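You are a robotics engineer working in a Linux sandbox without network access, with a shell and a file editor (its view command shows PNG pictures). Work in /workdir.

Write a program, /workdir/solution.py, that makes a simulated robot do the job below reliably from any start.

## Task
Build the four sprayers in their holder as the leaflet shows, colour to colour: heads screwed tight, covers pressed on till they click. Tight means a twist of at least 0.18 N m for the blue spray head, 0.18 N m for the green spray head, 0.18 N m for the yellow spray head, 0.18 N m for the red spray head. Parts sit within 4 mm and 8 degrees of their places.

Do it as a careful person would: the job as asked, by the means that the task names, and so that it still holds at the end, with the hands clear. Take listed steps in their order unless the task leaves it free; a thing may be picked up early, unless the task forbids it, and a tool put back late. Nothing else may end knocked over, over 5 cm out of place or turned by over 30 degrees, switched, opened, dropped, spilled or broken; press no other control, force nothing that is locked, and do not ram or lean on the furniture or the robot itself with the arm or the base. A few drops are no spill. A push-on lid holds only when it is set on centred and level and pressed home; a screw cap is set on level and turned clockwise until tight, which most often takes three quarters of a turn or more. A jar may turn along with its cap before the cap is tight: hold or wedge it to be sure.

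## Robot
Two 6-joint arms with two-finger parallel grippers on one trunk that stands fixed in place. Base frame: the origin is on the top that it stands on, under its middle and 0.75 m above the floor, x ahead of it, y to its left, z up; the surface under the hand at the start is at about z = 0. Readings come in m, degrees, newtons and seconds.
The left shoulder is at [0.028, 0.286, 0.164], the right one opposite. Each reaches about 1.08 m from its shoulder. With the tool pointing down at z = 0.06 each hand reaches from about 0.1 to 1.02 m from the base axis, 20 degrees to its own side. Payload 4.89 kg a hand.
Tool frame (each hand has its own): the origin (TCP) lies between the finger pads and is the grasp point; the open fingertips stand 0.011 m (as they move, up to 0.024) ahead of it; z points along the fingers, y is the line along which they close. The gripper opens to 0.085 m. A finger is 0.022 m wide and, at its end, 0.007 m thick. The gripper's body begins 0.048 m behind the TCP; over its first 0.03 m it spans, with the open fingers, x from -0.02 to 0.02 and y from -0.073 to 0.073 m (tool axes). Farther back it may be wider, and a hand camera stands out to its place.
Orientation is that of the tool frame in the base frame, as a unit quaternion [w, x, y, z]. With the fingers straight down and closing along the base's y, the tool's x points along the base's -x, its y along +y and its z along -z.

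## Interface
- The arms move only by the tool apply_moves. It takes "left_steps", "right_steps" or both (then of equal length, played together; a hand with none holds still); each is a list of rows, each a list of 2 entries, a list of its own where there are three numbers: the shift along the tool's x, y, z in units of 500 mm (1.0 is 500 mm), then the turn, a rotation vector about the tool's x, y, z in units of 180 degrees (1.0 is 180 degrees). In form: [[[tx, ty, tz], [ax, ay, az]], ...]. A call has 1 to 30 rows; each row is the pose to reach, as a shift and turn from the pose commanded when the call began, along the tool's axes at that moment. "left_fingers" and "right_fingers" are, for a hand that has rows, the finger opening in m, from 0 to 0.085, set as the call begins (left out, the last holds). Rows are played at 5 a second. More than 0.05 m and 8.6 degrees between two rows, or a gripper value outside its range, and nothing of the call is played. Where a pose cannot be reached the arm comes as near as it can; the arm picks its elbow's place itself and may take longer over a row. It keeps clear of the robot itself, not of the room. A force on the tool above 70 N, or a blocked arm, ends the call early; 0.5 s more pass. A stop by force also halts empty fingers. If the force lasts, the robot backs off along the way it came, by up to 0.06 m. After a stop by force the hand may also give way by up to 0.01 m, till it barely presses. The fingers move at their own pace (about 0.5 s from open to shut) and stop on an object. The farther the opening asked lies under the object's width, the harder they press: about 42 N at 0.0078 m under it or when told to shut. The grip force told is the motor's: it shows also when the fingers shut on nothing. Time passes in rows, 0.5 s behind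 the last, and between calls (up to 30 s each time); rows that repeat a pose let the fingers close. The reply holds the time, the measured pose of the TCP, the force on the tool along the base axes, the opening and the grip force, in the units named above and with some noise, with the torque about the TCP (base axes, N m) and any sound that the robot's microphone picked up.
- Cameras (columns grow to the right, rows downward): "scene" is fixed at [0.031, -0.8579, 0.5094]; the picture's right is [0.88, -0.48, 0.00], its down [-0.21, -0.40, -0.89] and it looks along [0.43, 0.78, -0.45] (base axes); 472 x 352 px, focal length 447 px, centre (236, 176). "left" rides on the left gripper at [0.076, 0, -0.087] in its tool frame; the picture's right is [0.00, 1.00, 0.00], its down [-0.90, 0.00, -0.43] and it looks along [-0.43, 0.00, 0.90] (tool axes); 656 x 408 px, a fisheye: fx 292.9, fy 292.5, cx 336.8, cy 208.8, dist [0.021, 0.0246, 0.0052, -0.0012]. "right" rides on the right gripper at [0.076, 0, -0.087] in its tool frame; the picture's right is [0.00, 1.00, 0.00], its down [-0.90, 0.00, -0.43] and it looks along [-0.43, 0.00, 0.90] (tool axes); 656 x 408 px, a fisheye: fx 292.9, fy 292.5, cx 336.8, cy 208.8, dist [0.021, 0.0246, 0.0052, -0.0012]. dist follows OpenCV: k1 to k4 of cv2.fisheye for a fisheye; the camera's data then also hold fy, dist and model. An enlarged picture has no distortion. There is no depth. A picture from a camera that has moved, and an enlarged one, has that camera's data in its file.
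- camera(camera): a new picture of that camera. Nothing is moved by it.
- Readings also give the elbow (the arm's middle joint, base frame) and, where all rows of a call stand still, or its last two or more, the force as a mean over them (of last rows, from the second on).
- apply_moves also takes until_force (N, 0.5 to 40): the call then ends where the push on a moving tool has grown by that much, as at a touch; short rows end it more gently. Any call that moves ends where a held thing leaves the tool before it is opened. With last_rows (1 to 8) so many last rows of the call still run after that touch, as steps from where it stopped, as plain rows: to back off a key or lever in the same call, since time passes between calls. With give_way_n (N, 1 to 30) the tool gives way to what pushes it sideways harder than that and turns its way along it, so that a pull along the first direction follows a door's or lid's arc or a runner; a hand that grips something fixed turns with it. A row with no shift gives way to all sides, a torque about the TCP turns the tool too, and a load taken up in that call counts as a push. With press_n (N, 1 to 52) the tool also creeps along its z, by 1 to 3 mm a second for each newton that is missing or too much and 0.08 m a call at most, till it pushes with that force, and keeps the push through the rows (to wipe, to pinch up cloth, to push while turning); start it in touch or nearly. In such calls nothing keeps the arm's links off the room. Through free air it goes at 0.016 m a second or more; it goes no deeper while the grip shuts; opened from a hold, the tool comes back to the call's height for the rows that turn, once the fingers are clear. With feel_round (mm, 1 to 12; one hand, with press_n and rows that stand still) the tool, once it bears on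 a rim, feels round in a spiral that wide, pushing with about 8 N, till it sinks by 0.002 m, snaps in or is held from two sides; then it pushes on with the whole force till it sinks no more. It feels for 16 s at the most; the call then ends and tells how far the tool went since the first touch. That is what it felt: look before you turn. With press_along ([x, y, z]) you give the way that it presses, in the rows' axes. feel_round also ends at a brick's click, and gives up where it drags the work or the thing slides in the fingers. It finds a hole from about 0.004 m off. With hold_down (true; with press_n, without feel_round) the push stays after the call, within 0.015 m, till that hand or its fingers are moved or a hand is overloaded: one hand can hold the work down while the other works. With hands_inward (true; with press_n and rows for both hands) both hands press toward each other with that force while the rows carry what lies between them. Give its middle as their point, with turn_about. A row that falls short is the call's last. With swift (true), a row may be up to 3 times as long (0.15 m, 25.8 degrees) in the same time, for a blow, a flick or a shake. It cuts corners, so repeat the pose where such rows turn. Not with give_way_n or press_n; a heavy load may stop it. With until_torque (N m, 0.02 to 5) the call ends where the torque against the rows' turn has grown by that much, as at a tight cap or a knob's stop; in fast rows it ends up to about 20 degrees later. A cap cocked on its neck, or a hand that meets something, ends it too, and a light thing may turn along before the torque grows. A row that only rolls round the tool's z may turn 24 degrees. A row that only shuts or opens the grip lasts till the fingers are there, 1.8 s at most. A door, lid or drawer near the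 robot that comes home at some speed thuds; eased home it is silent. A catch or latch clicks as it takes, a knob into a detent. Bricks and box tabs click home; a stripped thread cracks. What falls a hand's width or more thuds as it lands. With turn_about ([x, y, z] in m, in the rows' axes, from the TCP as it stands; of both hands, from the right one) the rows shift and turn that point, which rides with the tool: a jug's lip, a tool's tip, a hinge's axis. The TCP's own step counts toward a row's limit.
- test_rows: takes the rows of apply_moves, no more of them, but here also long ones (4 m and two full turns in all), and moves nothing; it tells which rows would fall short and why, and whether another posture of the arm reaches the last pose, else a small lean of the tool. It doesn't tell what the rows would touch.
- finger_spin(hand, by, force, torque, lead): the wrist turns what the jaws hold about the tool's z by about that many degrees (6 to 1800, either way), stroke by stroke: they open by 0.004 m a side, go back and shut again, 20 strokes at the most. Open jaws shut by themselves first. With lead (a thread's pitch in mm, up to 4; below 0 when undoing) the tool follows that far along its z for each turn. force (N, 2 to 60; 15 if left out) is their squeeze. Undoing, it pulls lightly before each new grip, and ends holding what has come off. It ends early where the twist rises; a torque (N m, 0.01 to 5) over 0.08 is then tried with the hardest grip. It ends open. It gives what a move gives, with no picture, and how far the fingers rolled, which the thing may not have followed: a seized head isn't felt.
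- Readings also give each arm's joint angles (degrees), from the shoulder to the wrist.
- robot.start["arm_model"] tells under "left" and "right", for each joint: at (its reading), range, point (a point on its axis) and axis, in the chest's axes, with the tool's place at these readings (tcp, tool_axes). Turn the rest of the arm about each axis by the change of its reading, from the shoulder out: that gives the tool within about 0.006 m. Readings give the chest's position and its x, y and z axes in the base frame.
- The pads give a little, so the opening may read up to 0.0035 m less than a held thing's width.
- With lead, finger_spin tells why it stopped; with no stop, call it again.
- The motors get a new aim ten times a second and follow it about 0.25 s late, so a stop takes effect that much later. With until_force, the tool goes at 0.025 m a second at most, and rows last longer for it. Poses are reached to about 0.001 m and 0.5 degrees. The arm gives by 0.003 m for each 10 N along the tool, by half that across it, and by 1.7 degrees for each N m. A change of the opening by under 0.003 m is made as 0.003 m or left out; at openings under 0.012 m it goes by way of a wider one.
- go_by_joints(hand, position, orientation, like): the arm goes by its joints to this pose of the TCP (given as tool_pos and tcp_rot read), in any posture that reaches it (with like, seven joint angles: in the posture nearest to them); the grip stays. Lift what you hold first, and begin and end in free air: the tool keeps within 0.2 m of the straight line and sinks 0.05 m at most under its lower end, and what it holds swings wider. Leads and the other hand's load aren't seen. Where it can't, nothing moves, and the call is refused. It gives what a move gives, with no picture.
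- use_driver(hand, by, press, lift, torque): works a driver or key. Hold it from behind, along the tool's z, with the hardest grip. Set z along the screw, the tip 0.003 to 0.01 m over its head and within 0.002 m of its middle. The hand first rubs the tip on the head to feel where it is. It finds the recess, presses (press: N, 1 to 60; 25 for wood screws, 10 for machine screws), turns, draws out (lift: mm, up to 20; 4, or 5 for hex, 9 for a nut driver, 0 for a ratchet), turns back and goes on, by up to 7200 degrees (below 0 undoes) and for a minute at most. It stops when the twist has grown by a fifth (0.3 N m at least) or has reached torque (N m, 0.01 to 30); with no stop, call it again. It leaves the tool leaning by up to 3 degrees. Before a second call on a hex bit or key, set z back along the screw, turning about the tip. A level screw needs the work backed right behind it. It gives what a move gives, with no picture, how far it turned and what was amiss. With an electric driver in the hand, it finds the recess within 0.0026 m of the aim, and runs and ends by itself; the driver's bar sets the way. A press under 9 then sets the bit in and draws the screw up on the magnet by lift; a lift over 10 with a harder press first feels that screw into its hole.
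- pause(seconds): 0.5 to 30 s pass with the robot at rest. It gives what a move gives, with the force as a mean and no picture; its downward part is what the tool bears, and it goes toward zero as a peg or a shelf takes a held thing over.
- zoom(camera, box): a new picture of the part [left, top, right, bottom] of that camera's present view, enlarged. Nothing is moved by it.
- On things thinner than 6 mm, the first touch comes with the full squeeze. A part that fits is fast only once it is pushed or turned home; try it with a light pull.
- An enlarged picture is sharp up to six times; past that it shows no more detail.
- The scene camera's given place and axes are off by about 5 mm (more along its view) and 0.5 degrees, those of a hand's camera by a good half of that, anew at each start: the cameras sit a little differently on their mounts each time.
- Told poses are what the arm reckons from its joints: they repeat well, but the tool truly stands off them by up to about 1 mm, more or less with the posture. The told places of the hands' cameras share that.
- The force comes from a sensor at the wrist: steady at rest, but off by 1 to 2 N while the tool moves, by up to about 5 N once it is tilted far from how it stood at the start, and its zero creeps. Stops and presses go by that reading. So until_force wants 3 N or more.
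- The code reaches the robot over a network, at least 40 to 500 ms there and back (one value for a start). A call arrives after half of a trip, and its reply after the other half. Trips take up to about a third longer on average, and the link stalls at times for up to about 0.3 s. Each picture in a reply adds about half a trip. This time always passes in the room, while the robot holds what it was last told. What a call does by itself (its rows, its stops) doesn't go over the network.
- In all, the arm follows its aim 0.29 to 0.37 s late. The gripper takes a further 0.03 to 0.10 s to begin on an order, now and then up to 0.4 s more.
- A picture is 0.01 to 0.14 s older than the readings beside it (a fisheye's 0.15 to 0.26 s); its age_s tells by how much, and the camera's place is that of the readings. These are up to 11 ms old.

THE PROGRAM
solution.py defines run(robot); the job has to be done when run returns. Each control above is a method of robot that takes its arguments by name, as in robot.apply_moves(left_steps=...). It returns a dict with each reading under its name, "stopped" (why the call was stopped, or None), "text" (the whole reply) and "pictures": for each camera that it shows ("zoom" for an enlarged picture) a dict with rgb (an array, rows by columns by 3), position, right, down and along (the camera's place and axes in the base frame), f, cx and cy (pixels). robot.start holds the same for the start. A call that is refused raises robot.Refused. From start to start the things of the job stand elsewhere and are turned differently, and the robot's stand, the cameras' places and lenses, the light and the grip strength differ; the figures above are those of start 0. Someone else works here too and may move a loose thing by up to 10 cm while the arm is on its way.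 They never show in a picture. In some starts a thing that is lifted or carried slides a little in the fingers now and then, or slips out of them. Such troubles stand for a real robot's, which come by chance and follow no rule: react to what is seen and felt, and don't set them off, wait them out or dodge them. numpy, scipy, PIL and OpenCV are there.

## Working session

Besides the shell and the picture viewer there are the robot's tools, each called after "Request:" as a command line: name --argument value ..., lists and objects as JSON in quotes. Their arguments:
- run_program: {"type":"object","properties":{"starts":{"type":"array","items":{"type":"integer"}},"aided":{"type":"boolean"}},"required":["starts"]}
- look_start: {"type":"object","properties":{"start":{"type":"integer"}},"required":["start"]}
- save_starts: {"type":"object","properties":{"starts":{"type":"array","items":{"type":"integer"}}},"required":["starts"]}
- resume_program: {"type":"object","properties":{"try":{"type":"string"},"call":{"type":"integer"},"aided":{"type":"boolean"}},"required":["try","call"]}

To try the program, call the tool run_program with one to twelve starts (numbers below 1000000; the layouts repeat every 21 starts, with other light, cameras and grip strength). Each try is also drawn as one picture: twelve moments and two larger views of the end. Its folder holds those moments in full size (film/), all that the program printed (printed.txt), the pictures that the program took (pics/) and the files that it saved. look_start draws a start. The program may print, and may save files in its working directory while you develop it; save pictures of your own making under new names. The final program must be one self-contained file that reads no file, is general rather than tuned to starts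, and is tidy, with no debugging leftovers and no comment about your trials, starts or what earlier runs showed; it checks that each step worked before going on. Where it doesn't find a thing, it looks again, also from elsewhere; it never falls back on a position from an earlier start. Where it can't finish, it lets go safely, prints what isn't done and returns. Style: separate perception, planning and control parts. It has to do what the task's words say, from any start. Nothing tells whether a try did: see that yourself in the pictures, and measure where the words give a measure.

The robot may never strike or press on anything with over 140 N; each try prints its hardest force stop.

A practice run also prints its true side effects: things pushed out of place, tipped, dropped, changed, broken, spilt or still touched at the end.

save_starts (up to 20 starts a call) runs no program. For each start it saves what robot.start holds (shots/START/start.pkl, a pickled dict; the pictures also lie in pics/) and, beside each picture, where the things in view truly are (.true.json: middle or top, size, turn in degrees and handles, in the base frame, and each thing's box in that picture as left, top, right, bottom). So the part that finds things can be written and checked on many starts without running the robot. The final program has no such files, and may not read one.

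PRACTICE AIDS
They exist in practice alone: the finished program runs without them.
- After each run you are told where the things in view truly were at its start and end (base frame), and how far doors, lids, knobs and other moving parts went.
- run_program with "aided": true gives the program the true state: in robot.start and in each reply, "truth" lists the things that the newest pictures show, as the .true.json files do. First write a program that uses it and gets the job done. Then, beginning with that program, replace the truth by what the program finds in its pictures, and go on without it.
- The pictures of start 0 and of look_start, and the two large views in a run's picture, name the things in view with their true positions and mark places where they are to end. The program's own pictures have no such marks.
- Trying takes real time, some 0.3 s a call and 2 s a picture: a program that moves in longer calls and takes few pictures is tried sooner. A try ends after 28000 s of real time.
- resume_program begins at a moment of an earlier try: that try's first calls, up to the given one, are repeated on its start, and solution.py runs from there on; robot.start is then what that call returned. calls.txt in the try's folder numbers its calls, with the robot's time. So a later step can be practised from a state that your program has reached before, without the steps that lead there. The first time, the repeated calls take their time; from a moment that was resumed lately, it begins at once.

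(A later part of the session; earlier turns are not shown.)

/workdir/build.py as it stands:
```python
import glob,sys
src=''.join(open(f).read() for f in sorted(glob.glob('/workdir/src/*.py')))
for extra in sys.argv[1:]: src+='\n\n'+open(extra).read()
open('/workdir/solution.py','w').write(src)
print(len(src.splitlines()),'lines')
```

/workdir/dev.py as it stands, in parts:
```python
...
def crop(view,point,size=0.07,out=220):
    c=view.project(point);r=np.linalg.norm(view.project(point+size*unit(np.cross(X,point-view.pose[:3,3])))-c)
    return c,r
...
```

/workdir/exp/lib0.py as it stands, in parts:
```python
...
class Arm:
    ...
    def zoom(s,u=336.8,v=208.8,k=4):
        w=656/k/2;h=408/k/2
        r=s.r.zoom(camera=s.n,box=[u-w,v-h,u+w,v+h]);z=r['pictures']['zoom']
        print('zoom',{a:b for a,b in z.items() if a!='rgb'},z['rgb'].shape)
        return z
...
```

```bash
cd /workdir && for s in $(seq 241 250); do echo "== $s"; grep -E "^-- (screwed)" runs/059_start$s/log.txt | cut -c1-150; done; ls runs/059_start241 runs/059_start241/film; cat exp/debug.py | head -60
```

```text
== 241
-- screwed red spray head heading -91.1 Tz 0.14
-- screwed yellow spray head heading -94.5 Tz 0.09
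-- screwed green spray head heading -90.2 Tz 0.10
-- screwed blue spray head heading -88.7 Tz 0.13
== 242
-- screwed yellow spray head heading -92.7 Tz 0.07
-- screwed red spray head heading -91.7 Tz 0.06
-- screwed blue spray head heading -89.3 Tz 0.05
-- screwed green spray head heading -90.5 Tz 0.05
== 243
-- screwed red spray head heading -95.4 Tz 0.12
-- screwed yellow spray head heading -90.9 Tz 0.05
-- screwed green spray head heading -91.0 Tz 0.06
-- screwed blue spray head heading -91.3 Tz 0.12
== 244
-- screwed red spray head heading -89.8 Tz 0.06
-- screwed yellow spray head heading -91.5 Tz 0.11
-- screwed green spray head heading -91.0 Tz 0.06
-- screwed blue spray head heading -94.8 Tz 0.13
== 245
-- screwed red spray head heading -89.8 Tz 0.08
-- screwed yellow spray head heading -93.4 Tz 0.05
-- screwed green spray head heading -91.5 Tz 0.05
-- screwed blue spray head heading -90.4 Tz 0.04
== 246
-- screwed green spray head heading -90.8 Tz 0.37
-- screwed red spray head heading -93.1 Tz 0.09
-- screwed yellow spray head heading -94.2 Tz 0.15
-- screwed blue spray head heading -91.4 Tz 0.33
== 247
-- screwed blue spray head heading -91.2 Tz 0.10
-- screwed red spray head heading -95.2 Tz 0.09
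-- screwed yellow spray head heading -94.8 Tz 0.10
-- screwed green spray head heading -90.7 Tz 0.09
== 248
-- screwed red spray head heading -94.9 Tz 0.08
-- screwed yellow spray head heading -90.6 Tz 0.14
-- screwed green spray head heading -90.6 Tz 0.07
-- screwed blue spray head heading -89.9 Tz 0.06
== 249
-- screwed red spray head heading -90.6 Tz 0.08
-- screwed yellow spray head heading -92.0 Tz 0.07
-- screwed green spray head heading -91.4 Tz 0.07
-- screwed blue spray head heading -89.0 Tz 0.11
== 250
-- screwed red spray head heading -90.3 Tz 0.06
-- screwed yellow spray head heading -90.0 Tz 0.11
-- screwed green spray head heading -90.9 Tz 0.07
-- screwed blue spray head heading -92.1 Tz 0.08
runs/059_start241:
calls.txt
debug.pkl
film
film.png
log.txt
pics
printed.txt
solution.py

runs/059_start241/film:
00_0s.png
01_42s.png
02_112s.png
03_168s.png
04_236s.png
05_340s.png
06_426s.png
07_599s.png
08_826s.png
09_1020s.png
10_1211s.png
11_1424s.png
# ---- development hooks (not part of the program)
import pickle as _pk, time as _tm, traceback as _tb
_LOG=open('log.txt','w');_S={'n':0,'cell':None,'truth':{},'views':[]}
def _log(*a): print(*a,file=_LOG,flush=True)
def _f(v,k=1000,d=1): return '['+' '.join('%.*f'%(d,x*k) for x in np.ravel(v))+']'
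_call=Link.call
class _Cut(BaseException): pass
def _c(self,control,**kw):
    if _S['n']>globals().get('MAXCALLS',1100) or _tm.process_time()>globals().get('MAXCPU',600): raise _Cut()
    r=_call(self,control,**kw);_S['n']+=1;_S['fresh']=r.get('truth',[])
    if control!='zoom':
        s='left' if 'left_steps' in kw else 'right' if 'right_steps' in kw else _S.get('side','left');_S['side']=s;R=self.readings
        q=Rotation.from_quat(np.roll(R[s+'_tcp_rot'],-1)).as_matrix()
        _log('  #%d t%.0f'%(_S['n'],R['time_s']),s[0],len(kw.get(s+'_steps',[])),' '.join('%s=%.3g'%(k.split('_')[-1],v) for k,v in kw.items() if 'steps' not in k),_f(R[s+'_tool_pos']),'yaw %.1f'%np.degrees(np.arctan2(-q[0,1],q[1,1])),'F',_f(R[s+'_force'],1),'Tz %.2f'%R[s+'_ft_torque'][2],'w %.1f %.0f'%(R[s+'_gripper_width']*1000,R[s+'_grasp_force']),'q %.0f'%R[s+'_joint angles'][6],(r['stopped'] or '').split(';')[0].replace('stopped in ','').replace('the force on the tool changed by as much as was asked','touch')[:120],r.get('heard',''),' '.join('NOTE '+l[:200] for l in r['text'].split('\n') if not l.startswith(('left','right','chest','time_s','stopped','heard','truth','head pan','stops so far'))))
    else: _log('  #%d zoom'%_S['n'],kw['camera'])
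    return r
Link.call=_c
_mv=Arm.move
def _m(self,poses,fingers=None):
    _mv(self,poses,fingers);d,a=separation(self.pose,poses[-1])
    if d>0.0018 or a>1: _log('     off by',_f(self.pose[:3,3]-poses[-1][:3,3]),'%.1f deg'%a)
Arm.move=_m
def _true(thing,pose):
    c=carry(pose,thing.kind.shape.centre)
    x=[t for t in _S.get('fresh',[]) if t['name'].split()[-1]==thing.kind.name.split()[-1] and (thing.kind is TUBE or t['name'].startswith(thing.colour))]
    if not x: return ''
    t=min(x,key=lambda t:np.linalg.norm(c-t['centre']))
    return 'ERR %s yaw %.1f tilt %.1f/%d'%(_f(c-t['centre']),wrapped(heading(pose)-t['yaw'],thing.kind.period) if thing.kind.period else 0,angle_between(pose[:3,2],Z),t['tilt'])
_fit=fit;_S['quiet']=0
def fit(thing,pose,views,others,pivot,spread,reaches):
    r=_fit(thing,pose,views,others,pivot,spread,reaches)
    if not _S['quiet']:
        m=shift(*marked_point(thing.kind));d=inverse(pivot)@r.pose@inverse(pose)@pivot
        _log('     fit',thing,'%d/%d'%(r.agreed.sum(),r.expected.sum()),'moved',_f(d[:3,3]),_f(rotation_vector(d),1),_true(thing,r.pose))
        _S['fits'].append((_S['n'],thing.kind.name,thing.colour,pose,r.pose,pivot,spread,reaches,[(o.kind.name,o.colour,o.pose) for o in others if o is not thing and o.pose is not None]))
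    return r
_S['fits']=[]
_det=World.detect
def _d(self,views,wanted):
    _S['quiet']+=1;wanted=list(wanted);_det(self,views,wanted);_S['quiet']-=1
    _log('   detect',len(views),'views:',', '.join('%s %s'%(t,'MISSING' if t.pose is None else _f(t.centre,d=0)+' t%.0f'%angle_between(t.pose[:3,2],Z)) for t in wanted))
World.detect=_d
_srch=Cell.search
def _s(self,part):
    _S['watch']=part;_S['seen']=None;n=_S['n']
    try: _srch(self,part)
    finally:
        _S['watch']=None;t=_S['seen']
        _log('-- searched',part,'calls',_S['n']-n,'NOT FOUND' if part.pose is None else 'at %s tilt %.0f'%(_f(part.centre,d=0),angle_between(part.pose[:3,2],Z)),'FITTED'*part.fitted,'| true',t and '%s tilt %d'%(_f(t['centre'],d=0),t['tilt']))
Cell.search=_s
_look=Cell.look
def _l(self,arm,points,field=40):
    v=_look(self,arm,points,field);p=_S.get('watch')
    for t in _S['fresh'] if p else ():
        if t['name'].split()[-1]==p.kind.name.split()[-1] and (t['tilt']>15 if p.kind is TUBE else t['name'].startswith(p.colour)): _S['seen']=t
    _S['views'].append((_S['n'],arm.side,v.told,v.focal,v.middle,np.concatenate([[*a.linkage.column,*a.spheres] for a in self.arms]).astype(np.float32),cv2.imencode('.png',v.rgb[:,:,::-1])[1] if _KEEP else None,arm.pose))
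    return v
_KEEP=False
Cell.look=_l
def _state(b):
```

```bash
cd /workdir && cat > ends.py <<'E'
import sys,glob
from PIL import Image
run=sys.argv[1];fs=sorted(glob.glob(f'runs/{run}_start*/film.png'))
print([Image.open(f).size for f in fs[:1]],len(fs))
E
python ends.py 059; python -c "
from PIL import Image
print(Image.open('/workdir/runs/059_start241/film/11_1424s.png').size)"
```

```text
[(1280, 1000)] 10
(640, 400)
```

View /workdir/runs/059_start247/film.png

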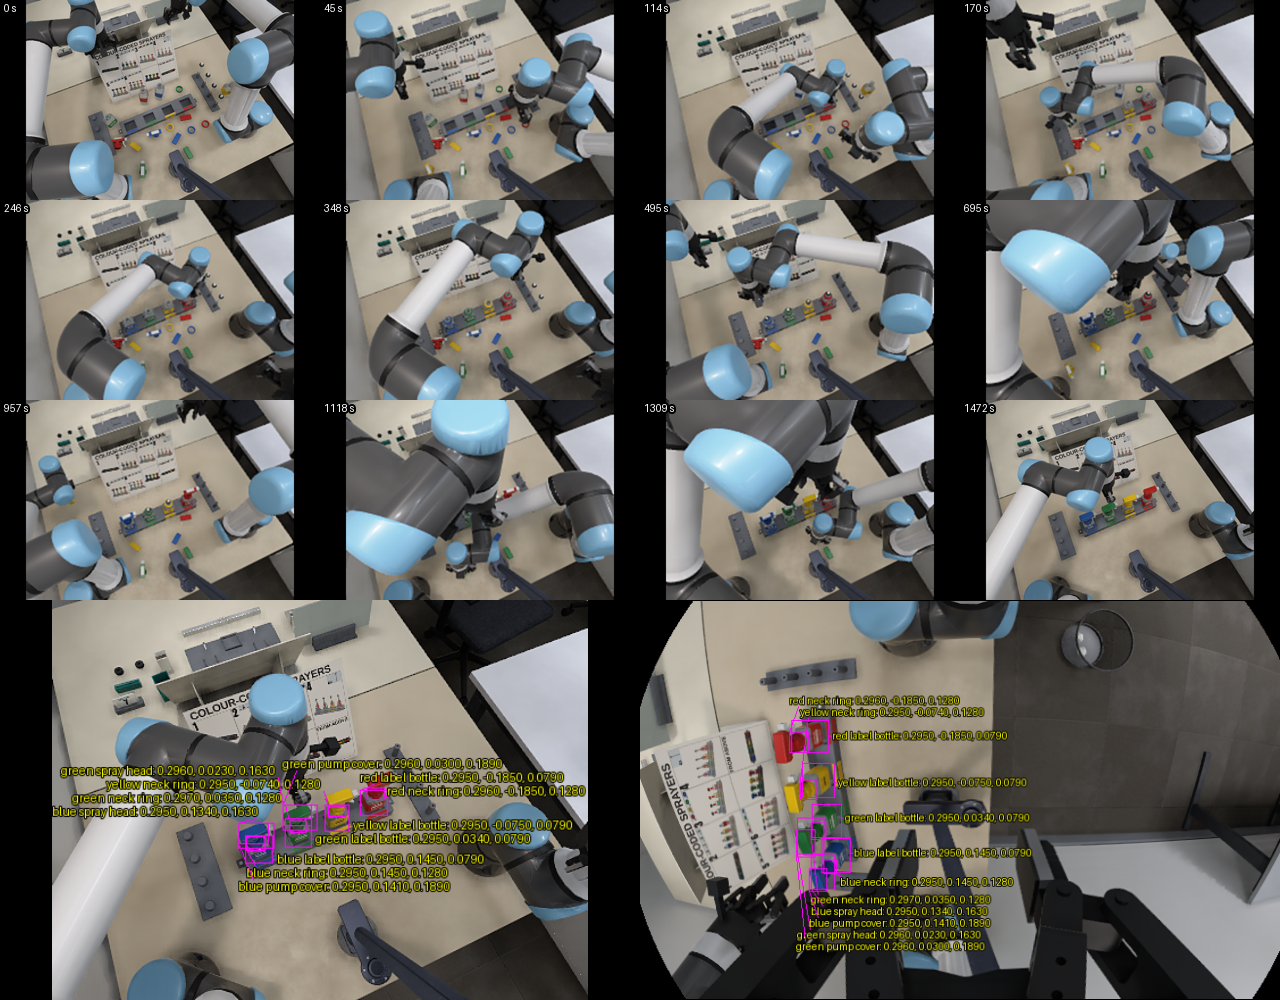

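```bash
cd /workdir && python build.py && python unused.py && OMP_NUM_THREADS=1 python -c "import solution; print('ok')"; grep -nE "open\(|pickle|truth|aided|debug|TODO|time\.|import " solution.py; head -30 solution.py; grep -n "^# [A-Z][a-z]*$" solution.py; grep -n "print(" solution.py; md5sum solution.py; cp solution.py tmp/final_candidate.py
```

```text
2601 lines
140 20
ok
8:import itertools
9:from collections import Counter, namedtuple
10:from contextlib import suppress
11:from dataclasses import dataclass
12:from functools import cached_property, lru_cache, partial
14:import cv2
15:import numpy as np
16:from scipy.sparse.csgraph import dijkstra
17:from scipy.spatial import ConvexHull
18:from scipy.spatial.transform import Rotation
"""Builds four colour-coded sprayers in their holder.

The file has four parts: models (what the things and the robot look like),
perception (what the pictures show), planning (where the arms may go) and
control (what the arms do). Lengths are in metres, angles in degrees unless a
name says otherwise, and a pose is a 4 x 4 matrix in the robot's base frame.
"""
import itertools
from collections import Counter, namedtuple
from contextlib import suppress
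from dataclasses import dataclass
from functools import cached_property, lru_cache, partial

import cv2
import numpy as np
from scipy.sparse.csgraph import dijkstra
from scipy.spatial import ConvexHull
from scipy.spatial.transform import Rotation

cv2.setNumThreads(1)

MM = 0.001
X, Y, Z = np.eye(3)


def unit(v):
    return v / np.maximum(np.linalg.norm(v, axis=-1, keepdims=True), 1e-12)


def shift(x=0.0, y=0.0, z=0.0):
110:# Models
492:# Perception
1269:# Planning
1882:# Control
2340:                print(f"Setback: {trouble}.")
2348:        print(f"Leaving the {' and the '.join(colours)} sprayer: {reason}.")
2574:            print(f"The thread of the {head} has caught late, so it faces askew.")
2589:                    print(f"While clearing the {arm.side} hand: {trouble}.")
2598:        print(f"Stopped: {trouble}.")
2601:    print("Not fitted: " + ", ".join(undone) + "." if undone else "All four sprayers are built.")
395ecccecc462872762d976908c5b557  solution.py
```

Request:
run_program --starts '[20,273,274,275,276,277,278,279,280,281]'

```text
start 20: the program ran to its end; ended at 1270 s after 594 calls; force stops 0; side effects: none; picture: runs/060_start20/film.png
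truly, at the start (base frame, m): blue label bottle middle [0.543, -0.409, 0.073], turned -147.0 degrees; blue neck ring middle [0.13, -0.153, 0.006], turned 90.0 degrees; dip tube middle [0.267, -0.38, 0.083], turned -90.0 degrees; green label bottle middle [0.425, 0.051, 0.073], turned -101.0 degrees; green neck ring middle [0.204, -0.384, 0.006], turned -82.0 degrees; dip tube middle [0.336, -0.38, 0.083], turned -90.0 degrees; yellow label bottle middle [0.423, -0.101, 0.073], turned 2.0 degrees; yellow neck ring middle [0.153, 0.047, 0.006], turned -173.0 degrees; dip tube middle [0.403, -0.38, 0.083], turned -90.0 degrees; red label bottle middle [0.455, -0.03, 0.073], turned 15.0 degrees; red neck ring middle [0.366, -0.44, 0.006], turned 7.0 degrees; dip tube middle [0.472, -0.381, 0.083], turned -90.0 degrees; blue spray head middle [0.447, 0.166, 0.029], turned -164.0 degrees; blue pump cover middle [0.259, 0.139, 0.008], turned -148.0 degrees; green spray head middle [0.119, -0.024, 0.029], turned 127.0 degrees; green pump cover middle [0.207, -0.057, 0.008], turned -73.0 degrees
truly, at the end (base frame, m): blue label bottle middle [0.345, 0.095, 0.079], turned -92.0 degrees; blue neck ring middle [0.347, 0.096, 0.128], turned 124.0 degrees; dip tube middle [0.345, -0.016, 0.091], turned -70.0 degrees; green label bottle middle [0.345, -0.015, 0.079], turned -91.0 degrees; green neck ring middle [0.345, -0.015, 0.128], turned -55.0 degrees; dip tube middle [0.345, -0.125, 0.091], turned -55.0 degrees; yellow label bottle middle [0.345, -0.125, 0.079], turned -92.0 degrees; yellow neck ring middle [0.346, -0.123, 0.128], turned -165.0 degrees; dip tube middle [0.345, -0.235, 0.091], turned -78.0 degrees; red label bottle middle [0.345, -0.235, 0.079],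 turned -91.0 degrees; red neck ring middle [0.345, -0.234, 0.128], turned 33.0 degrees; dip tube middle [0.345, 0.096, 0.091], turned -30.0 degrees; blue spray head middle [0.345, 0.084, 0.163], turned -89.0 degrees; blue pump cover middle [0.345, 0.091, 0.189], turned -89.0 degrees; green spray head middle [0.346, -0.026, 0.163], turned -88.0 degrees; green pump cover middle [0.345, -0.019, 0.189], turned -89.0 degrees
Setback: the blue neck ring does not show where it was seen.
All four sprayers are built.

start 273: the program ran to its end; ended at 1203 s after 590 calls; force stops 0; side effects: none; picture: runs/060_start273/film.png
truly, at the start (base frame, m): blue label bottle middle [0.416, -0.16, 0.073], turned 168.0 degrees; blue neck ring middle [0.162, -0.133, 0.006], turned -53.0 degrees; dip tube middle [0.267, -0.38, 0.083], turned -90.0 degrees; green label bottle middle [0.431, 0.121, 0.073], turned 152.0 degrees; green neck ring middle [0.426, -0.293, 0.006], turned -85.0 degrees; dip tube middle [0.336, -0.38, 0.083], turned -90.0 degrees; yellow label bottle middle [0.281, -0.469, 0.073], turned 93.0 degrees; yellow neck ring middle [0.259, -0.099, 0.006], turned 171.0 degrees; dip tube middle [0.403, -0.38, 0.083], turned -90.0 degrees; red label bottle middle [0.419, -0.006, 0.073], turned 142.0 degrees; red neck ring middle [0.272, -0.209, 0.006], turned -50.0 degrees; dip tube middle [0.472, -0.381, 0.083], turned -90.0 degrees; blue spray head middle [0.358, 0.218, 0.037], turned 124.0 degrees; blue pump cover middle [0.637, 0.198, 0.008], turned 100.0 degrees; green spray head middle [0.135, 0.116, 0.029], turned -92.0 degrees; green pump cover middle [0.217, 0.287, 0.008], turned 97.0 degrees
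truly, at the end (base frame, m): blue label bottle middle [0.345, 0.095, 0.079], turned -91.0 degrees; blue neck ring middle [0.346, 0.095, 0.128], turned -22.0 degrees; dip tube middle [0.345, -0.125, 0.091], turned -79.0 degrees; green label bottle middle [0.345, -0.015, 0.079], turned 88.0 degrees; green neck ring middle [0.346, -0.015, 0.128], turned -100.0 degrees; dip tube middle [0.345, -0.014, 0.091], turned -38.0 degrees; yellow label bottle middle [0.345, -0.125, 0.079], turned -92.0 degrees; yellow neck ring middle [0.346, -0.125, 0.128], turned -136.0 degrees; dip tube middle [0.345, -0.235, 0.091], turned -67.0 degrees; red label bottle middle [0.345, -0.235, 0.079], turned 88.0 degrees; red neck ring middle [0.346, -0.234, 0.128], turned 24.0 degrees; dip tube middle [0.345, 0.094, 0.091], turned -36.0 degrees; blue spray head middle [0.345, 0.084, 0.163], turned -92.0 degrees; blue pump cover middle [0.345, 0.091, 0.189], turned 88.0 degrees; green spray head middle [0.345, -0.026, 0.163], turned -93.0 degrees; green pump cover middle [0.345, -0.019, 0.189], turned 87.0 degrees
Setback: the green pump cover does not show where it was seen.
All four sprayers are built.

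start 274: the program ran to its end; ended at 1165 s after 552 calls; force stops 0; side effects: none; picture: runs/060_start274/film.png
truly, at the start (base frame, m): blue label bottle middle [0.257, -0.196, 0.073], turned 106.0 degrees; blue neck ring middle [0.138, -0.304, 0.006], turned -88.0 degrees; dip tube middle [0.267, -0.38, 0.083], turned -90.0 degrees; green label bottle middle [0.543, 0.186, 0.073], turned 7.0 degrees; green neck ring middle [0.139, -0.207, 0.006], turned 33.0 degrees; dip tube middle [0.336, -0.38, 0.083], turned -90.0 degrees; yellow label bottle middle [0.578, -0.348, 0.073], turned -163.0 degrees; yellow neck ring middle [0.193, -0.116, 0.006], turned -68.0 degrees; dip tube middle [0.403, -0.38, 0.083], turned -90.0 degrees; red label bottle middle [0.422, 0.126, 0.073], turned -9.0 degrees; red neck ring middle [0.333, -0.48, 0.006], turned 133.0 degrees; dip tube middle [0.472, -0.381, 0.083], turned -90.0 degrees; blue spray head middle [0.262, 0.154, 0.029], turned 130.0 degrees; blue pump cover middle [0.271, 0.054, 0.008], turned -15.0 degrees; green spray head middle [0.324, 0.357, 0.029], turned 2.0 degrees; green pump cover middle [0.107, -0.079, 0.008], turned 30.0 degrees
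truly, at the end (base frame, m): blue label bottle middle [0.345, 0.095, 0.079], turned 88.0 degrees; blue neck ring middle [0.344, 0.094, 0.128], turned -53.0 degrees; dip tube middle [0.345, 0.095, 0.091], turned -55.0 degrees; green label bottle middle [0.345, -0.015, 0.079], turned -91.0 degrees; green neck ring middle [0.346, -0.015, 0.128], turned 60.0 degrees; dip tube middle [0.345, -0.124, 0.091], turned -58.0 degrees; yellow label bottle middle [0.345, -0.125, 0.079], turned -92.0 degrees; yellow neck ring middle [0.345, -0.125, 0.128], turned -63.0 degrees; dip tube middle [0.345, -0.235, 0.091], turned -67.0 degrees; red label bottle middle [0.345, -0.235, 0.079], turned -92.0 degrees; red neck ring middle [0.347, -0.235, 0.128], turned -170.0 degrees; dip tube middle [0.345, -0.015, 0.091], turned -46.0 degrees; blue spray head middle [0.345, 0.084, 0.163], turned -89.0 degrees; blue pump cover middle [0.345, 0.091, 0.189], turned -89.0 degrees; green spray head middle [0.346, -0.026, 0.163], turned -87.0 degrees; green pump cover middle [0.345, -0.019, 0.189], turned 93.0 degrees
All four sprayers are built.

start 275: the program ran to its end; ended at 1332 s after 629 calls; force stops 0; side effects: none; picture: runs/060_start275/film.png
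truly, at the start (base frame, m): blue label bottle middle [0.467, 0.067, 0.073], turned -110.0 degrees; blue neck ring middle [0.427, -0.137, 0.006], turned -144.0 degrees; dip tube middle [0.267, -0.38, 0.083], turned -90.0 degrees; green label bottle middle [0.27, -0.041, 0.073], turned 69.0 degrees; green neck ring middle [0.277, -0.312, 0.006], turned 29.0 degrees; dip tube middle [0.336, -0.38, 0.083], turned -90.0 degrees; yellow label bottle middle [0.314, -0.443, 0.073], turned -56.0 degrees; yellow neck ring middle [0.066, -0.223, 0.006], turned -32.0 degrees; dip tube middle [0.403, -0.38, 0.083], turned -90.0 degrees; red label bottle middle [0.428, -0.042, 0.073], turned 63.0 degrees; red neck ring middle [0.441, -0.264, 0.006], turned 162.0 degrees; dip tube middle [0.472, -0.381, 0.083], turned -90.0 degrees; blue spray head middle [0.375, 0.363, 0.029], turned 149.0 degrees; blue pump cover middle [0.188, 0.124, 0.008], turned -169.0 degrees; green spray head middle [0.222, 0.254, 0.029], turned -80.0 degrees; green pump cover middle [0.075, 0.153, 0.008], turned -46.0 degrees
truly, at the end (base frame, m): blue label bottle middle [0.345, 0.095, 0.079], turned -92.0 degrees; blue neck ring middle [0.345, 0.095, 0.128], turned -95.0 degrees; green label bottle middle [0.345, -0.015, 0.079], turned 89.0 degrees; green neck ring middle [0.346, -0.014, 0.128], turned 76.0 degrees; yellow label bottle middle [0.345, -0.125, 0.079], turned 88.0 degrees; yellow neck ring middle [0.345, -0.125, 0.128], turned 4.0 degrees; red label bottle middle [0.345, -0.235, 0.079], turned 88.0 degrees; red neck ring middle [0.344, -0.237, 0.128], turned 130.0 degrees; dip tube middle [0.346, -0.014, 0.091], turned -47.0 degrees; blue spray head middle [0.346, 0.084, 0.163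], turned -87.0 degrees; blue pump cover middle [0.345, 0.091, 0.189], turned 93.0 degrees; green spray head middle [0.346, -0.026, 0.163], turned -88.0 degrees; green pump cover middle [0.345, -0.019, 0.189], turned 91.0 degrees; yellow spray head middle [0.345, -0.136, 0.163], turned -89.0 degrees; yellow pump cover middle [0.345, -0.129, 0.189], turned 91.0 degrees; red spray head middle [0.345, -0.246, 0.163], turned -89.0 degrees
Setback: the yellow spray head has slipped.
Setback: the green pump cover has slipped.
All four sprayers are built.

start 276: the program ran to its end; ended at 1572 s after 676 calls; force stops 0; side effects: none; picture: runs/060_start276/film.png
truly, at the start (base frame, m): blue label bottle middle [0.381, -0.113, 0.073], turned -48.0 degrees; blue neck ring middle [0.416, -0.209, 0.006], turned -113.0 degrees; dip tube middle [0.217, -0.33, 0.083], turned -90.0 degrees; green label bottle middle [0.37, 0.434, 0.073], turned -71.0 degrees; green neck ring middle [0.51, -0.395, 0.006], turned 166.0 degrees; dip tube middle [0.286, -0.33, 0.083], turned -90.0 degrees; yellow label bottle middle [0.335, -0.273, 0.073], turned -11.0 degrees; yellow neck ring middle [0.224, -0.049, 0.006], turned 18.0 degrees; dip tube middle [0.353, -0.33, 0.083], turned -90.0 degrees; red label bottle middle [0.399, 0.084, 0.073], turned -81.0 degrees; red neck ring middle [0.43, -0.389, 0.006], turned 68.0 degrees; dip tube middle [0.422, -0.33, 0.083], turned -90.0 degrees; blue spray head middle [0.247, 0.287, 0.037], turned -73.0 degrees; blue pump cover middle [0.402, 0.184, 0.008], turned 131.0 degrees; green spray head middle [0.112, 0.283, 0.029], turned -178.0 degrees; yellow spray head middle [0.148, 0.112, 0.029], turned -117.0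 degrees
truly, at the end (base frame, m): blue label bottle middle [0.295, 0.145, 0.079], turned -92.0 degrees; blue neck ring middle [0.295, 0.145, 0.128], turned -90.0 degrees; dip tube middle [0.295, 0.146, 0.091], turned -54.0 degrees; green label bottle middle [0.295, 0.035, 0.079], turned -92.0 degrees; green neck ring middle [0.296, 0.034, 0.128], turned -134.0 degrees; yellow label bottle middle [0.295, -0.075, 0.079], turned -92.0 degrees; yellow neck ring middle [0.296, -0.075, 0.128], turned 87.0 degrees; dip tube middle [0.295, -0.185, 0.091], turned -88.0 degrees; red label bottle middle [0.295, -0.185, 0.079], turned -92.0 degrees; red neck ring middle [0.296, -0.184, 0.128], turned 100.0 degrees; dip tube middle [0.295, -0.076, 0.091], turned -48.0 degrees; blue spray head middle [0.295, 0.134, 0.163], turned -89.0 degrees; blue pump cover middle [0.295, 0.141, 0.189], turned 91.0 degrees; green spray head middle [0.295, 0.024, 0.163], turned -89.0 degrees; green pump cover middle [0.295, 0.031, 0.189], turned -89.0 degrees; yellow spray head middle [0.295, -0.086, 0.163], turned -89.0 degrees
Setback: the green spray head does not show where it was seen.
Setback: the red pump cover has slipped.
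Setback: the red pump cover lies the other way round.
Setback: the red pump cover lies the other way round.
Setback: the green pump cover has slipped.
All four sprayers are built.

start 277: the program ran to its end; ended at 1469 s after 618 calls; force stops 0; side effects: none; picture: runs/060_start277/film.png
truly, at the start (base frame, m): blue label bottle middle [0.446, -0.218, 0.073], turned -88.0 degrees; blue neck ring middle [0.099, 0.035, 0.006], turned 131.0 degrees; dip tube middle [0.267, -0.33, 0.083], turned -90.0 degrees; green label bottle middle [0.46, -0.068, 0.073], turned 92.0 degrees; green neck ring middle [0.165, -0.29, 0.006], turned -61.0 degrees; dip tube middle [0.336, -0.33, 0.083], turned -91.0 degrees; yellow label bottle middle [0.352, -0.429, 0.073], turned 77.0 degrees; yellow neck ring middle [0.162, -0.222, 0.006], turned 91.0 degrees; dip tube middle [0.403, -0.33, 0.083], turned -90.0 degrees; red label bottle middle [0.566, -0.299, 0.073], turned 161.0 degrees; red neck ring middle [0.235, -0.061, 0.006], turned -123.0 degrees; dip tube middle [0.472, -0.331, 0.083], turned -90.0 degrees; blue spray head middle [0.531, 0.401, 0.029], turned 12.0 degrees; blue pump cover middle [0.252, 0.051, 0.008], turned 33.0 degrees; green spray head middle [0.185, 0.282, 0.015], turned 99.0 degrees; green pump cover middle [0.435, 0.052, 0.008], turned 88.0 degrees
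truly, at the end (base frame, m): blue label bottle middle [0.345, 0.145, 0.079], turned -92.0 degrees; blue neck ring middle [0.346, 0.144, 0.128], turned 117.0 degrees; green label bottle middle [0.345, 0.035, 0.079], turned 88.0 degrees; green neck ring middle [0.344, 0.036, 0.128], turned 23.0 degrees; yellow label bottle middle [0.345, -0.075, 0.079], turned 88.0 degrees; yellow neck ring middle [0.346, -0.075, 0.128], turned 121.0 degrees; dip tube middle [0.345, -0.075, 0.091], turned -64.0 degrees; red label bottle middle [0.345, -0.185, 0.079], turned 88.0 degrees; red neck ring middle [0.345, -0.185, 0.128], turned -80.0 degrees; dip tube middle [0.345, 0.035, 0.091], turned -55.0 degrees; blue spray head middle [0.345, 0.134, 0.163], turned -89.0 degrees; blue pump cover middle [0.345, 0.141, 0.189], turned 91.0 degrees; green spray head middle [0.345, 0.024, 0.163], turned -89.0 degrees; green pump cover middle [0.345, 0.031, 0.189], turned 91.0 degrees; yellow spray head middle [0.345, -0.086, 0.163], turned -92.0 degrees; yellow pump cover middle [0.345, -0.079, 0.189], turned 87.0 degrees
Setback: the red neck ring has slipped.
Setback: the blue pump cover has slipped.
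All four sprayers are built.

start 278: the program ran to its end; ended at 1352 s after 630 calls; force stops 0; side effects: none; picture: runs/060_start278/film.png
truly, at the start (base frame, m): blue label bottle middle [0.418, -0.119, 0.073], turned -21.0 degrees; blue neck ring middle [0.211, -0.49, 0.006], turned -93.0 degrees; dip tube middle [0.267, -0.38, 0.083], turned -90.0 degrees; green label bottle middle [0.451, 0.152, 0.073], turned -67.0 degrees; green neck ring middle [0.257, -0.268, 0.006], turned -153.0 degrees; dip tube middle [0.336, -0.38, 0.083], turned -90.0 degrees; yellow label bottle middle [0.438, -0.254, 0.073], turned -163.0 degrees; yellow neck ring middle [0.255, -0.18, 0.006], turned -37.0 degrees; dip tube middle [0.403, -0.38, 0.083], turned -90.0 degrees; red label bottle middle [0.425, -0.001, 0.073], turned 69.0 degrees; red neck ring middle [0.162, -0.28, 0.006], turned 7.0 degrees; dip tube middle [0.472, -0.38, 0.083], turned -90.0 degrees; blue spray head middle [0.565, 0.218, 0.029], turned 35.0 degrees; blue pump cover middle [0.146, -0.105, 0.008], turned -175.0 degrees; green spray head middle [0.156, 0.034, 0.029], turned -37.0 degrees; yellow spray head middle [0.451, 0.284, 0.037], turned 15.0 degrees
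truly, at the end (base frame, m): blue label bottle middle [0.345, 0.095, 0.079], turned -92.0 degrees; blue neck ring middle [0.346, 0.095, 0.128], turned -47.0 degrees; green label bottle middle [0.345, -0.015, 0.079], turned -92.0 degrees; green neck ring middle [0.345, -0.014, 0.128], turned -107.0 degrees; yellow label bottle middle [0.345, -0.125, 0.079], turned -92.0 degrees; yellow neck ring middle [0.346, -0.124, 0.128], turned 4.0 degrees; dip tube middle [0.345, -0.235, 0.091], turned -65.0 degrees; red label bottle middle [0.345, -0.235, 0.079], turned 88.0 degrees; red neck ring middle [0.345, -0.234, 0.128], turned 19.0 degrees; dip tube middle [0.345, -0.015, 0.091], turned -51.0 degrees; blue spray head middle [0.345, 0.084, 0.163], turned -89.0 degrees; blue pump cover middle [0.345, 0.091, 0.189], turned -89.0 degrees; green spray head middle [0.345, -0.026, 0.163], turned -91.0 degrees; green pump cover middle [0.345, -0.019, 0.189], turned -91.0 degrees; yellow spray head middle [0.344, -0.136, 0.163], turned -94.0 degrees; yellow pump cover middle [0.345, -0.129, 0.189], turned 86.0 degrees
Setback: the red pump cover has slipped.
All four sprayers are built.

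start 279: the program ran to its end; ended at 1343 s after 634 calls; force stops 0; side effects: none; picture: runs/060_start279/film.png
truly, at the start (base frame, m): blue label bottle middle [0.443, -0.11, 0.073], turned -90.0 degrees; blue neck ring middle [0.229, -0.126, 0.006], turned 164.0 degrees; dip tube middle [0.267, -0.38, 0.083], turned -90.0 degrees; green label bottle middle [0.553, 0.198, 0.073], turned -87.0 degrees; green neck ring middle [0.531, -0.337, 0.006], turned 144.0 degrees; dip tube middle [0.336, -0.38, 0.083], turned -90.0 degrees; yellow label bottle middle [0.467, -0.224, 0.073], turned -117.0 degrees; yellow neck ring middle [0.169, -0.22, 0.006], turned -75.0 degrees; dip tube middle [0.403, -0.38, 0.083], turned -90.0 degrees; red label bottle middle [0.455, 0.018, 0.073], turned -108.0 degrees; red neck ring middle [0.194, -0.376, 0.006], turned -71.0 degrees; dip tube middle [0.472, -0.381, 0.083], turned -90.0 degrees; blue spray head middle [0.051, 0.097, 0.029], turned 138.0 degrees; blue pump cover middle [0.434, 0.339, 0.008], turned 143.0 degrees; green spray head middle [0.384, 0.232, 0.037], turned 109.0 degrees; green pump cover middle [0.329, 0.354, 0.008], turned 16.0 degrees
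truly, at the end (base frame, m): blue label bottle middle [0.345, 0.095, 0.079], turned -92.0 degrees; blue neck ring middle [0.345, 0.095, 0.128], turned -168.0 degrees; dip tube middle [0.345, 0.095, 0.091], turned -59.0 degrees; green label bottle middle [0.345, -0.015, 0.079], turned -92.0 degrees; green neck ring middle [0.346, -0.014, 0.128], turned 138.0 degrees; dip tube middle [0.345, -0.124, 0.091], turned -51.0 degrees; yellow label bottle middle [0.345, -0.125, 0.079], turned -92.0 degrees; yellow neck ring middle [0.347, -0.125, 0.128], turned -56.0 degrees; dip tube middle [0.345, -0.236, 0.091], turned -66.0 degrees; red label bottle middle [0.345, -0.236, 0.079], turned -91.0 degrees; red neck ring middle [0.345, -0.236, 0.128], turned -70.0 degrees; dip tube middle [0.346, -0.015, 0.091], turned -39.0 degrees; blue spray head middle [0.345, 0.084, 0.163], turned -89.0 degrees; blue pump cover middle [0.345, 0.091, 0.189], turned 91.0 degrees; green spray head middle [0.345, -0.026, 0.163], turned -92.0 degrees; green pump cover middle [0.345, -0.019, 0.189], turned -92.0 degrees
All four sprayers are built.

start 280: the program ran to its end; ended at 1568 s after 651 calls; force stops 0; side effects: none; picture: runs/060_start280/film.png
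truly, at the start (base frame, m): blue label bottle middle [0.359, 0.114, 0.073], turned -91.0 degrees; blue neck ring middle [0.052, -0.264, 0.006], turned 10.0 degrees; dip tube middle [0.217, -0.33, 0.083], turned -90.0 degrees; green label bottle middle [0.413, 0.236, 0.073], turned 92.0 degrees; green neck ring middle [0.153, -0.141, 0.006], turned 96.0 degrees; dip tube middle [0.286, -0.33, 0.083], turned -90.0 degrees; yellow label bottle middle [0.136, -0.033, 0.073], turned -35.0 degrees; yellow neck ring middle [0.229, -0.168, 0.006], turned 52.0 degrees; dip tube middle [0.353, -0.33, 0.083], turned -90.0 degrees; red label bottle middle [0.39, -0.036, 0.073], turned 91.0 degrees; red neck ring middle [0.365, -0.213, 0.006], turned 118.0 degrees; dip tube middle [0.422, -0.33, 0.083], turned -90.0 degrees; blue spray head middle [0.327, 0.304, 0.037], turned 85.0 degrees; blue pump cover middle [0.341, 0.214, 0.008], turned 161.0 degrees; green spray head middle [0.212, 0.258, 0.036], turned 98.0 degrees; green pump cover middle [0.097, 0.126, 0.008], turned -157.0 degrees
truly, at the end (base frame, m): blue label bottle middle [0.296, 0.146, 0.079], turned -90.0 degrees; blue neck ring middle [0.295, 0.145, 0.128], turned 175.0 degrees; dip tube middle [0.295, 0.146, 0.091], turned -59.0 degrees; green label bottle middle [0.295, 0.035, 0.079], turned 88.0 degrees; green neck ring middle [0.295, 0.036, 0.128], turned 121.0 degrees; dip tube middle [0.295, 0.035, 0.091], turned -69.0 degrees; yellow label bottle middle [0.295, -0.075, 0.079], turned -92.0 degrees; yellow neck ring middle [0.295, -0.077, 0.128], turned 63.0 degrees; red label bottle middle [0.295, -0.185, 0.079], turned 88.0 degrees; red neck ring middle [0.296, -0.185, 0.128], turned -165.0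 degrees; dip tube middle [0.295, -0.075, 0.091], turned -56.0 degrees; blue spray head middle [0.296, 0.135, 0.163], turned -90.0 degrees; blue pump cover middle [0.296, 0.142, 0.189], turned 90.0 degrees; green spray head middle [0.295, 0.024, 0.163], turned -89.0 degrees; green pump cover middle [0.295, 0.031, 0.189], turned 90.0 degrees; yellow spray head middle [0.295, -0.086, 0.163], turned -89.0 degrees
Setback: the yellow neck ring does not show where it was seen.
Setback: the blue neck ring has slipped.
Setback: the dip tube has slipped.
All four sprayers are built.

start 281: the program ran to its end; ended at 1374 s after 588 calls; force stops 0; side effects: none; picture: runs/060_start281/film.png
truly, at the start (base frame, m): blue label bottle middle [0.422, -0.094, 0.073], turned -40.0 degrees; blue neck ring middle [0.248, -0.396, 0.006], turned 122.0 degrees; dip tube middle [0.267, -0.33, 0.083], turned -90.0 degrees; green label bottle middle [0.401, 0.384, 0.073], turned 131.0 degrees; green neck ring middle [0.062, -0.225, 0.006], turned -25.0 degrees; dip tube middle [0.336, -0.329, 0.083], turned -90.0 degrees; yellow label bottle middle [0.433, -0.191, 0.073], turned 171.0 degrees; yellow neck ring middle [0.152, -0.119, 0.006], turned -87.0 degrees; dip tube middle [0.403, -0.33, 0.083], turned -90.0 degrees; red label bottle middle [0.454, 0.091, 0.073], turned -157.0 degrees; red neck ring middle [0.18, -0.181, 0.006], turned -93.0 degrees; dip tube middle [0.472, -0.331, 0.083], turned -90.0 degrees; blue spray head middle [0.564, 0.289, 0.029], turned -109.0 degrees; blue pump cover middle [0.232, 0.136, 0.008], turned -117.0 degrees; green spray head middle [0.183, 0.334, 0.015], turned 74.0 degrees; green pump cover middle [0.249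, -0.056, 0.008], turned 171.0 degrees
truly, at the end (base frame, m): blue label bottle middle [0.345, 0.145, 0.079], turned -92.0 degrees; blue neck ring middle [0.346, 0.145, 0.128], turned 89.0 degrees; dip tube middle [0.345, 0.145, 0.091], turned -50.0 degrees; green label bottle middle [0.345, 0.035, 0.079], turned 88.0 degrees; green neck ring middle [0.345, 0.035, 0.128], turned 21.0 degrees; dip tube middle [0.345, -0.185, 0.091], turned -83.0 degrees; yellow label bottle middle [0.345, -0.075, 0.079], turned -92.0 degrees; yellow neck ring middle [0.345, -0.076, 0.128], turned -67.0 degrees; dip tube middle [0.345, -0.075, 0.091], turned -53.0 degrees; red label bottle middle [0.345, -0.185, 0.079], turned 88.0 degrees; red neck ring middle [0.345, -0.186, 0.128], turned -90.0 degrees; dip tube middle [0.345, 0.035, 0.091], turned -51.0 degrees; blue spray head middle [0.345, 0.134, 0.163], turned -89.0 degrees; blue pump cover middle [0.345, 0.141, 0.189], turned -89.0 degrees; green spray head middle [0.345, 0.024, 0.163], turned -88.0 degrees; green pump cover middle [0.345, 0.031, 0.189], turned -89.0 degrees
Setback: the way to the green spray head is no longer free.
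All four sprayers are built.
```

```bash
cd /workdir && cmp solution.py runs/060_start20/solution.py && echo same; ls runs/060_start20; head -5 runs/060_start20/calls.txt | cut -c1-250; tail -3 runs/060_start20/calls.txt | cut -c1-250; ls runs/060_start20/pics | tail -4; grep -ciE "snap|click|thud" runs/060_start*/calls.txt
```

```text
same
calls.txt
film
film.png
pics
printed.txt
solution.py
1 1.3 s apply_moves
2 2.4 s apply_moves
3 4.8 s apply_moves
4 8.3 s apply_moves
5 8.3 s zoom
592 1268.1 s apply_moves
593 1268.1 s zoom
594 1269.6 s apply_moves
637_zoom.json
637_zoom.png
643_zoom.json
643_zoom.png
runs/060_start20/calls.txt:0
runs/060_start273/calls.txt:0
runs/060_start274/calls.txt:0
runs/060_start275/calls.txt:0
runs/060_start276/calls.txt:0
runs/060_start277/calls.txt:0
runs/060_start278/calls.txt:0
runs/060_start279/calls.txt:0
runs/060_start280/calls.txt:0
runs/060_start281/calls.txt:0
```

```bash
cd /workdir && cat > ends.py <<'E'
import sys,glob,re
from PIL import Image,ImageDraw
run=sys.argv[1];ds=sorted(glob.glob(f'runs/{run}_start*'),key=lambda d:int(d.split('start')[1]))
W,H=480,375
sheet=Image.new('RGB',(W*4,H*3))
for k,d in enumerate(ds):
    f=sorted(glob.glob(d+'/film/*.png'))[-1];im=Image.open(f).convert('RGB').crop((190,130,446,330)).resize((W,H),Image.LANCZOS)
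    ImageDraw.Draw(im).text((4,4),d.split('_')[1],fill=(255,0,255));sheet.paste(im,(W*(k%4),H*(k//4)))
sheet.save('tmp/ends.png')
E
python ends.py 060 && echo done
```

```text
done
```

View /workdir/tmp/ends.png

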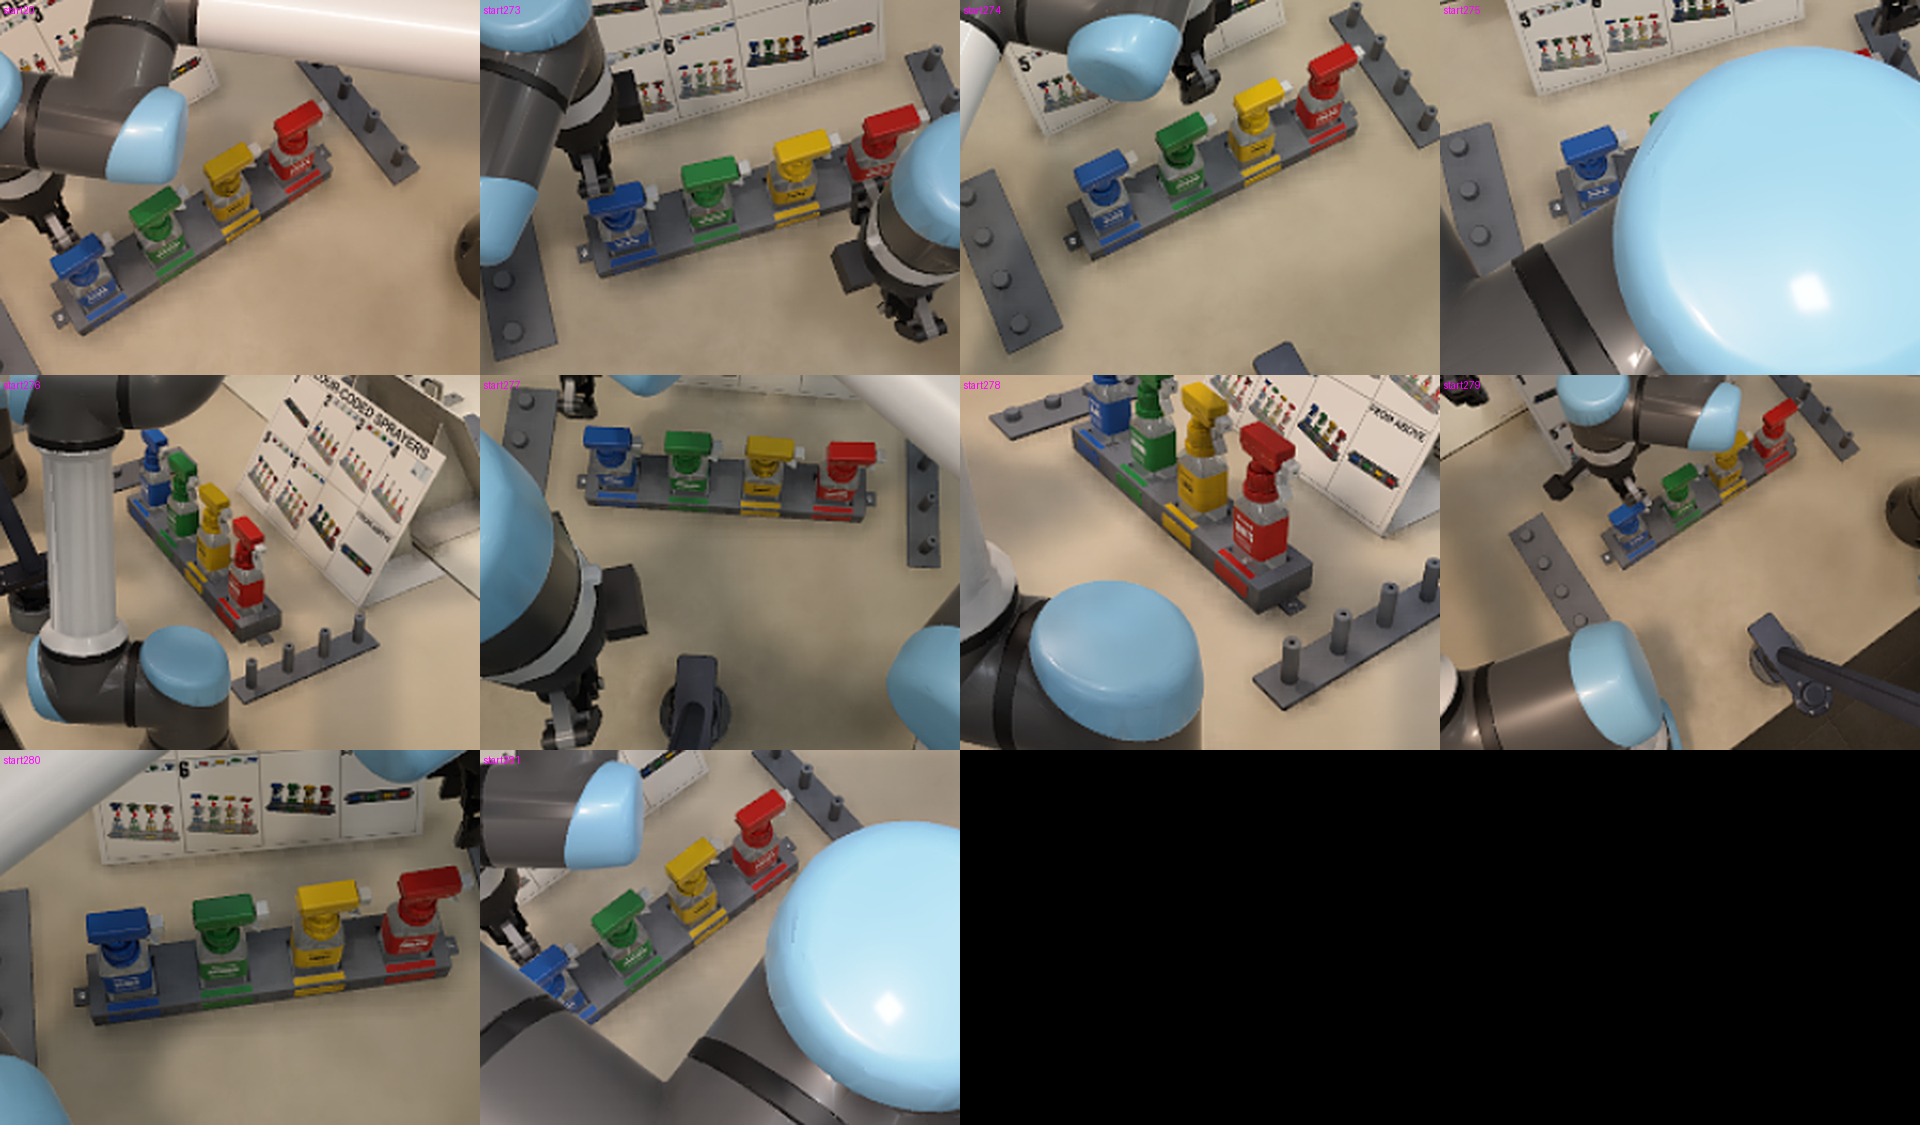

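```bash
cd /workdir && python - <<'E'
import glob
from PIL import Image
fs=sorted(glob.glob('runs/060_start275/pics/*zoom.png'),key=lambda f:int(f.split('/')[-1].split('_')[0]))[-24:]
sheet=Image.new('RGB',(320*6,200*4+400))
for k,f in enumerate(fs): sheet.paste(Image.open(f).convert('RGB').resize((320,200)),(320*(k%6),200*(k//6)))
sheet.paste(Image.open('runs/060_start275/film.png').convert('RGB').crop((0,600,1280,1000)),(0,800))
sheet.save('tmp/e275.png')
E
grep -c slipped runs/060_start*/printed.txt; grep -c "does not show where" runs/060_start*/printed.txt
```

```text
runs/060_start20/printed.txt:0
runs/060_start273/printed.txt:0
runs/060_start274/printed.txt:0
runs/060_start275/printed.txt:2
runs/060_start276/printed.txt:2
runs/060_start277/printed.txt:2
runs/060_start278/printed.txt:1
runs/060_start279/printed.txt:0
runs/060_start280/printed.txt:2
runs/060_start281/printed.txt:0
runs/060_start20/printed.txt:1
runs/060_start273/printed.txt:1
runs/060_start274/printed.txt:0
runs/060_start275/printed.txt:0
runs/060_start276/printed.txt:1
runs/060_start277/printed.txt:0
runs/060_start278/printed.txt:0
runs/060_start279/printed.txt:0
runs/060_start280/printed.txt:1
runs/060_start281/printed.txt:0
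```

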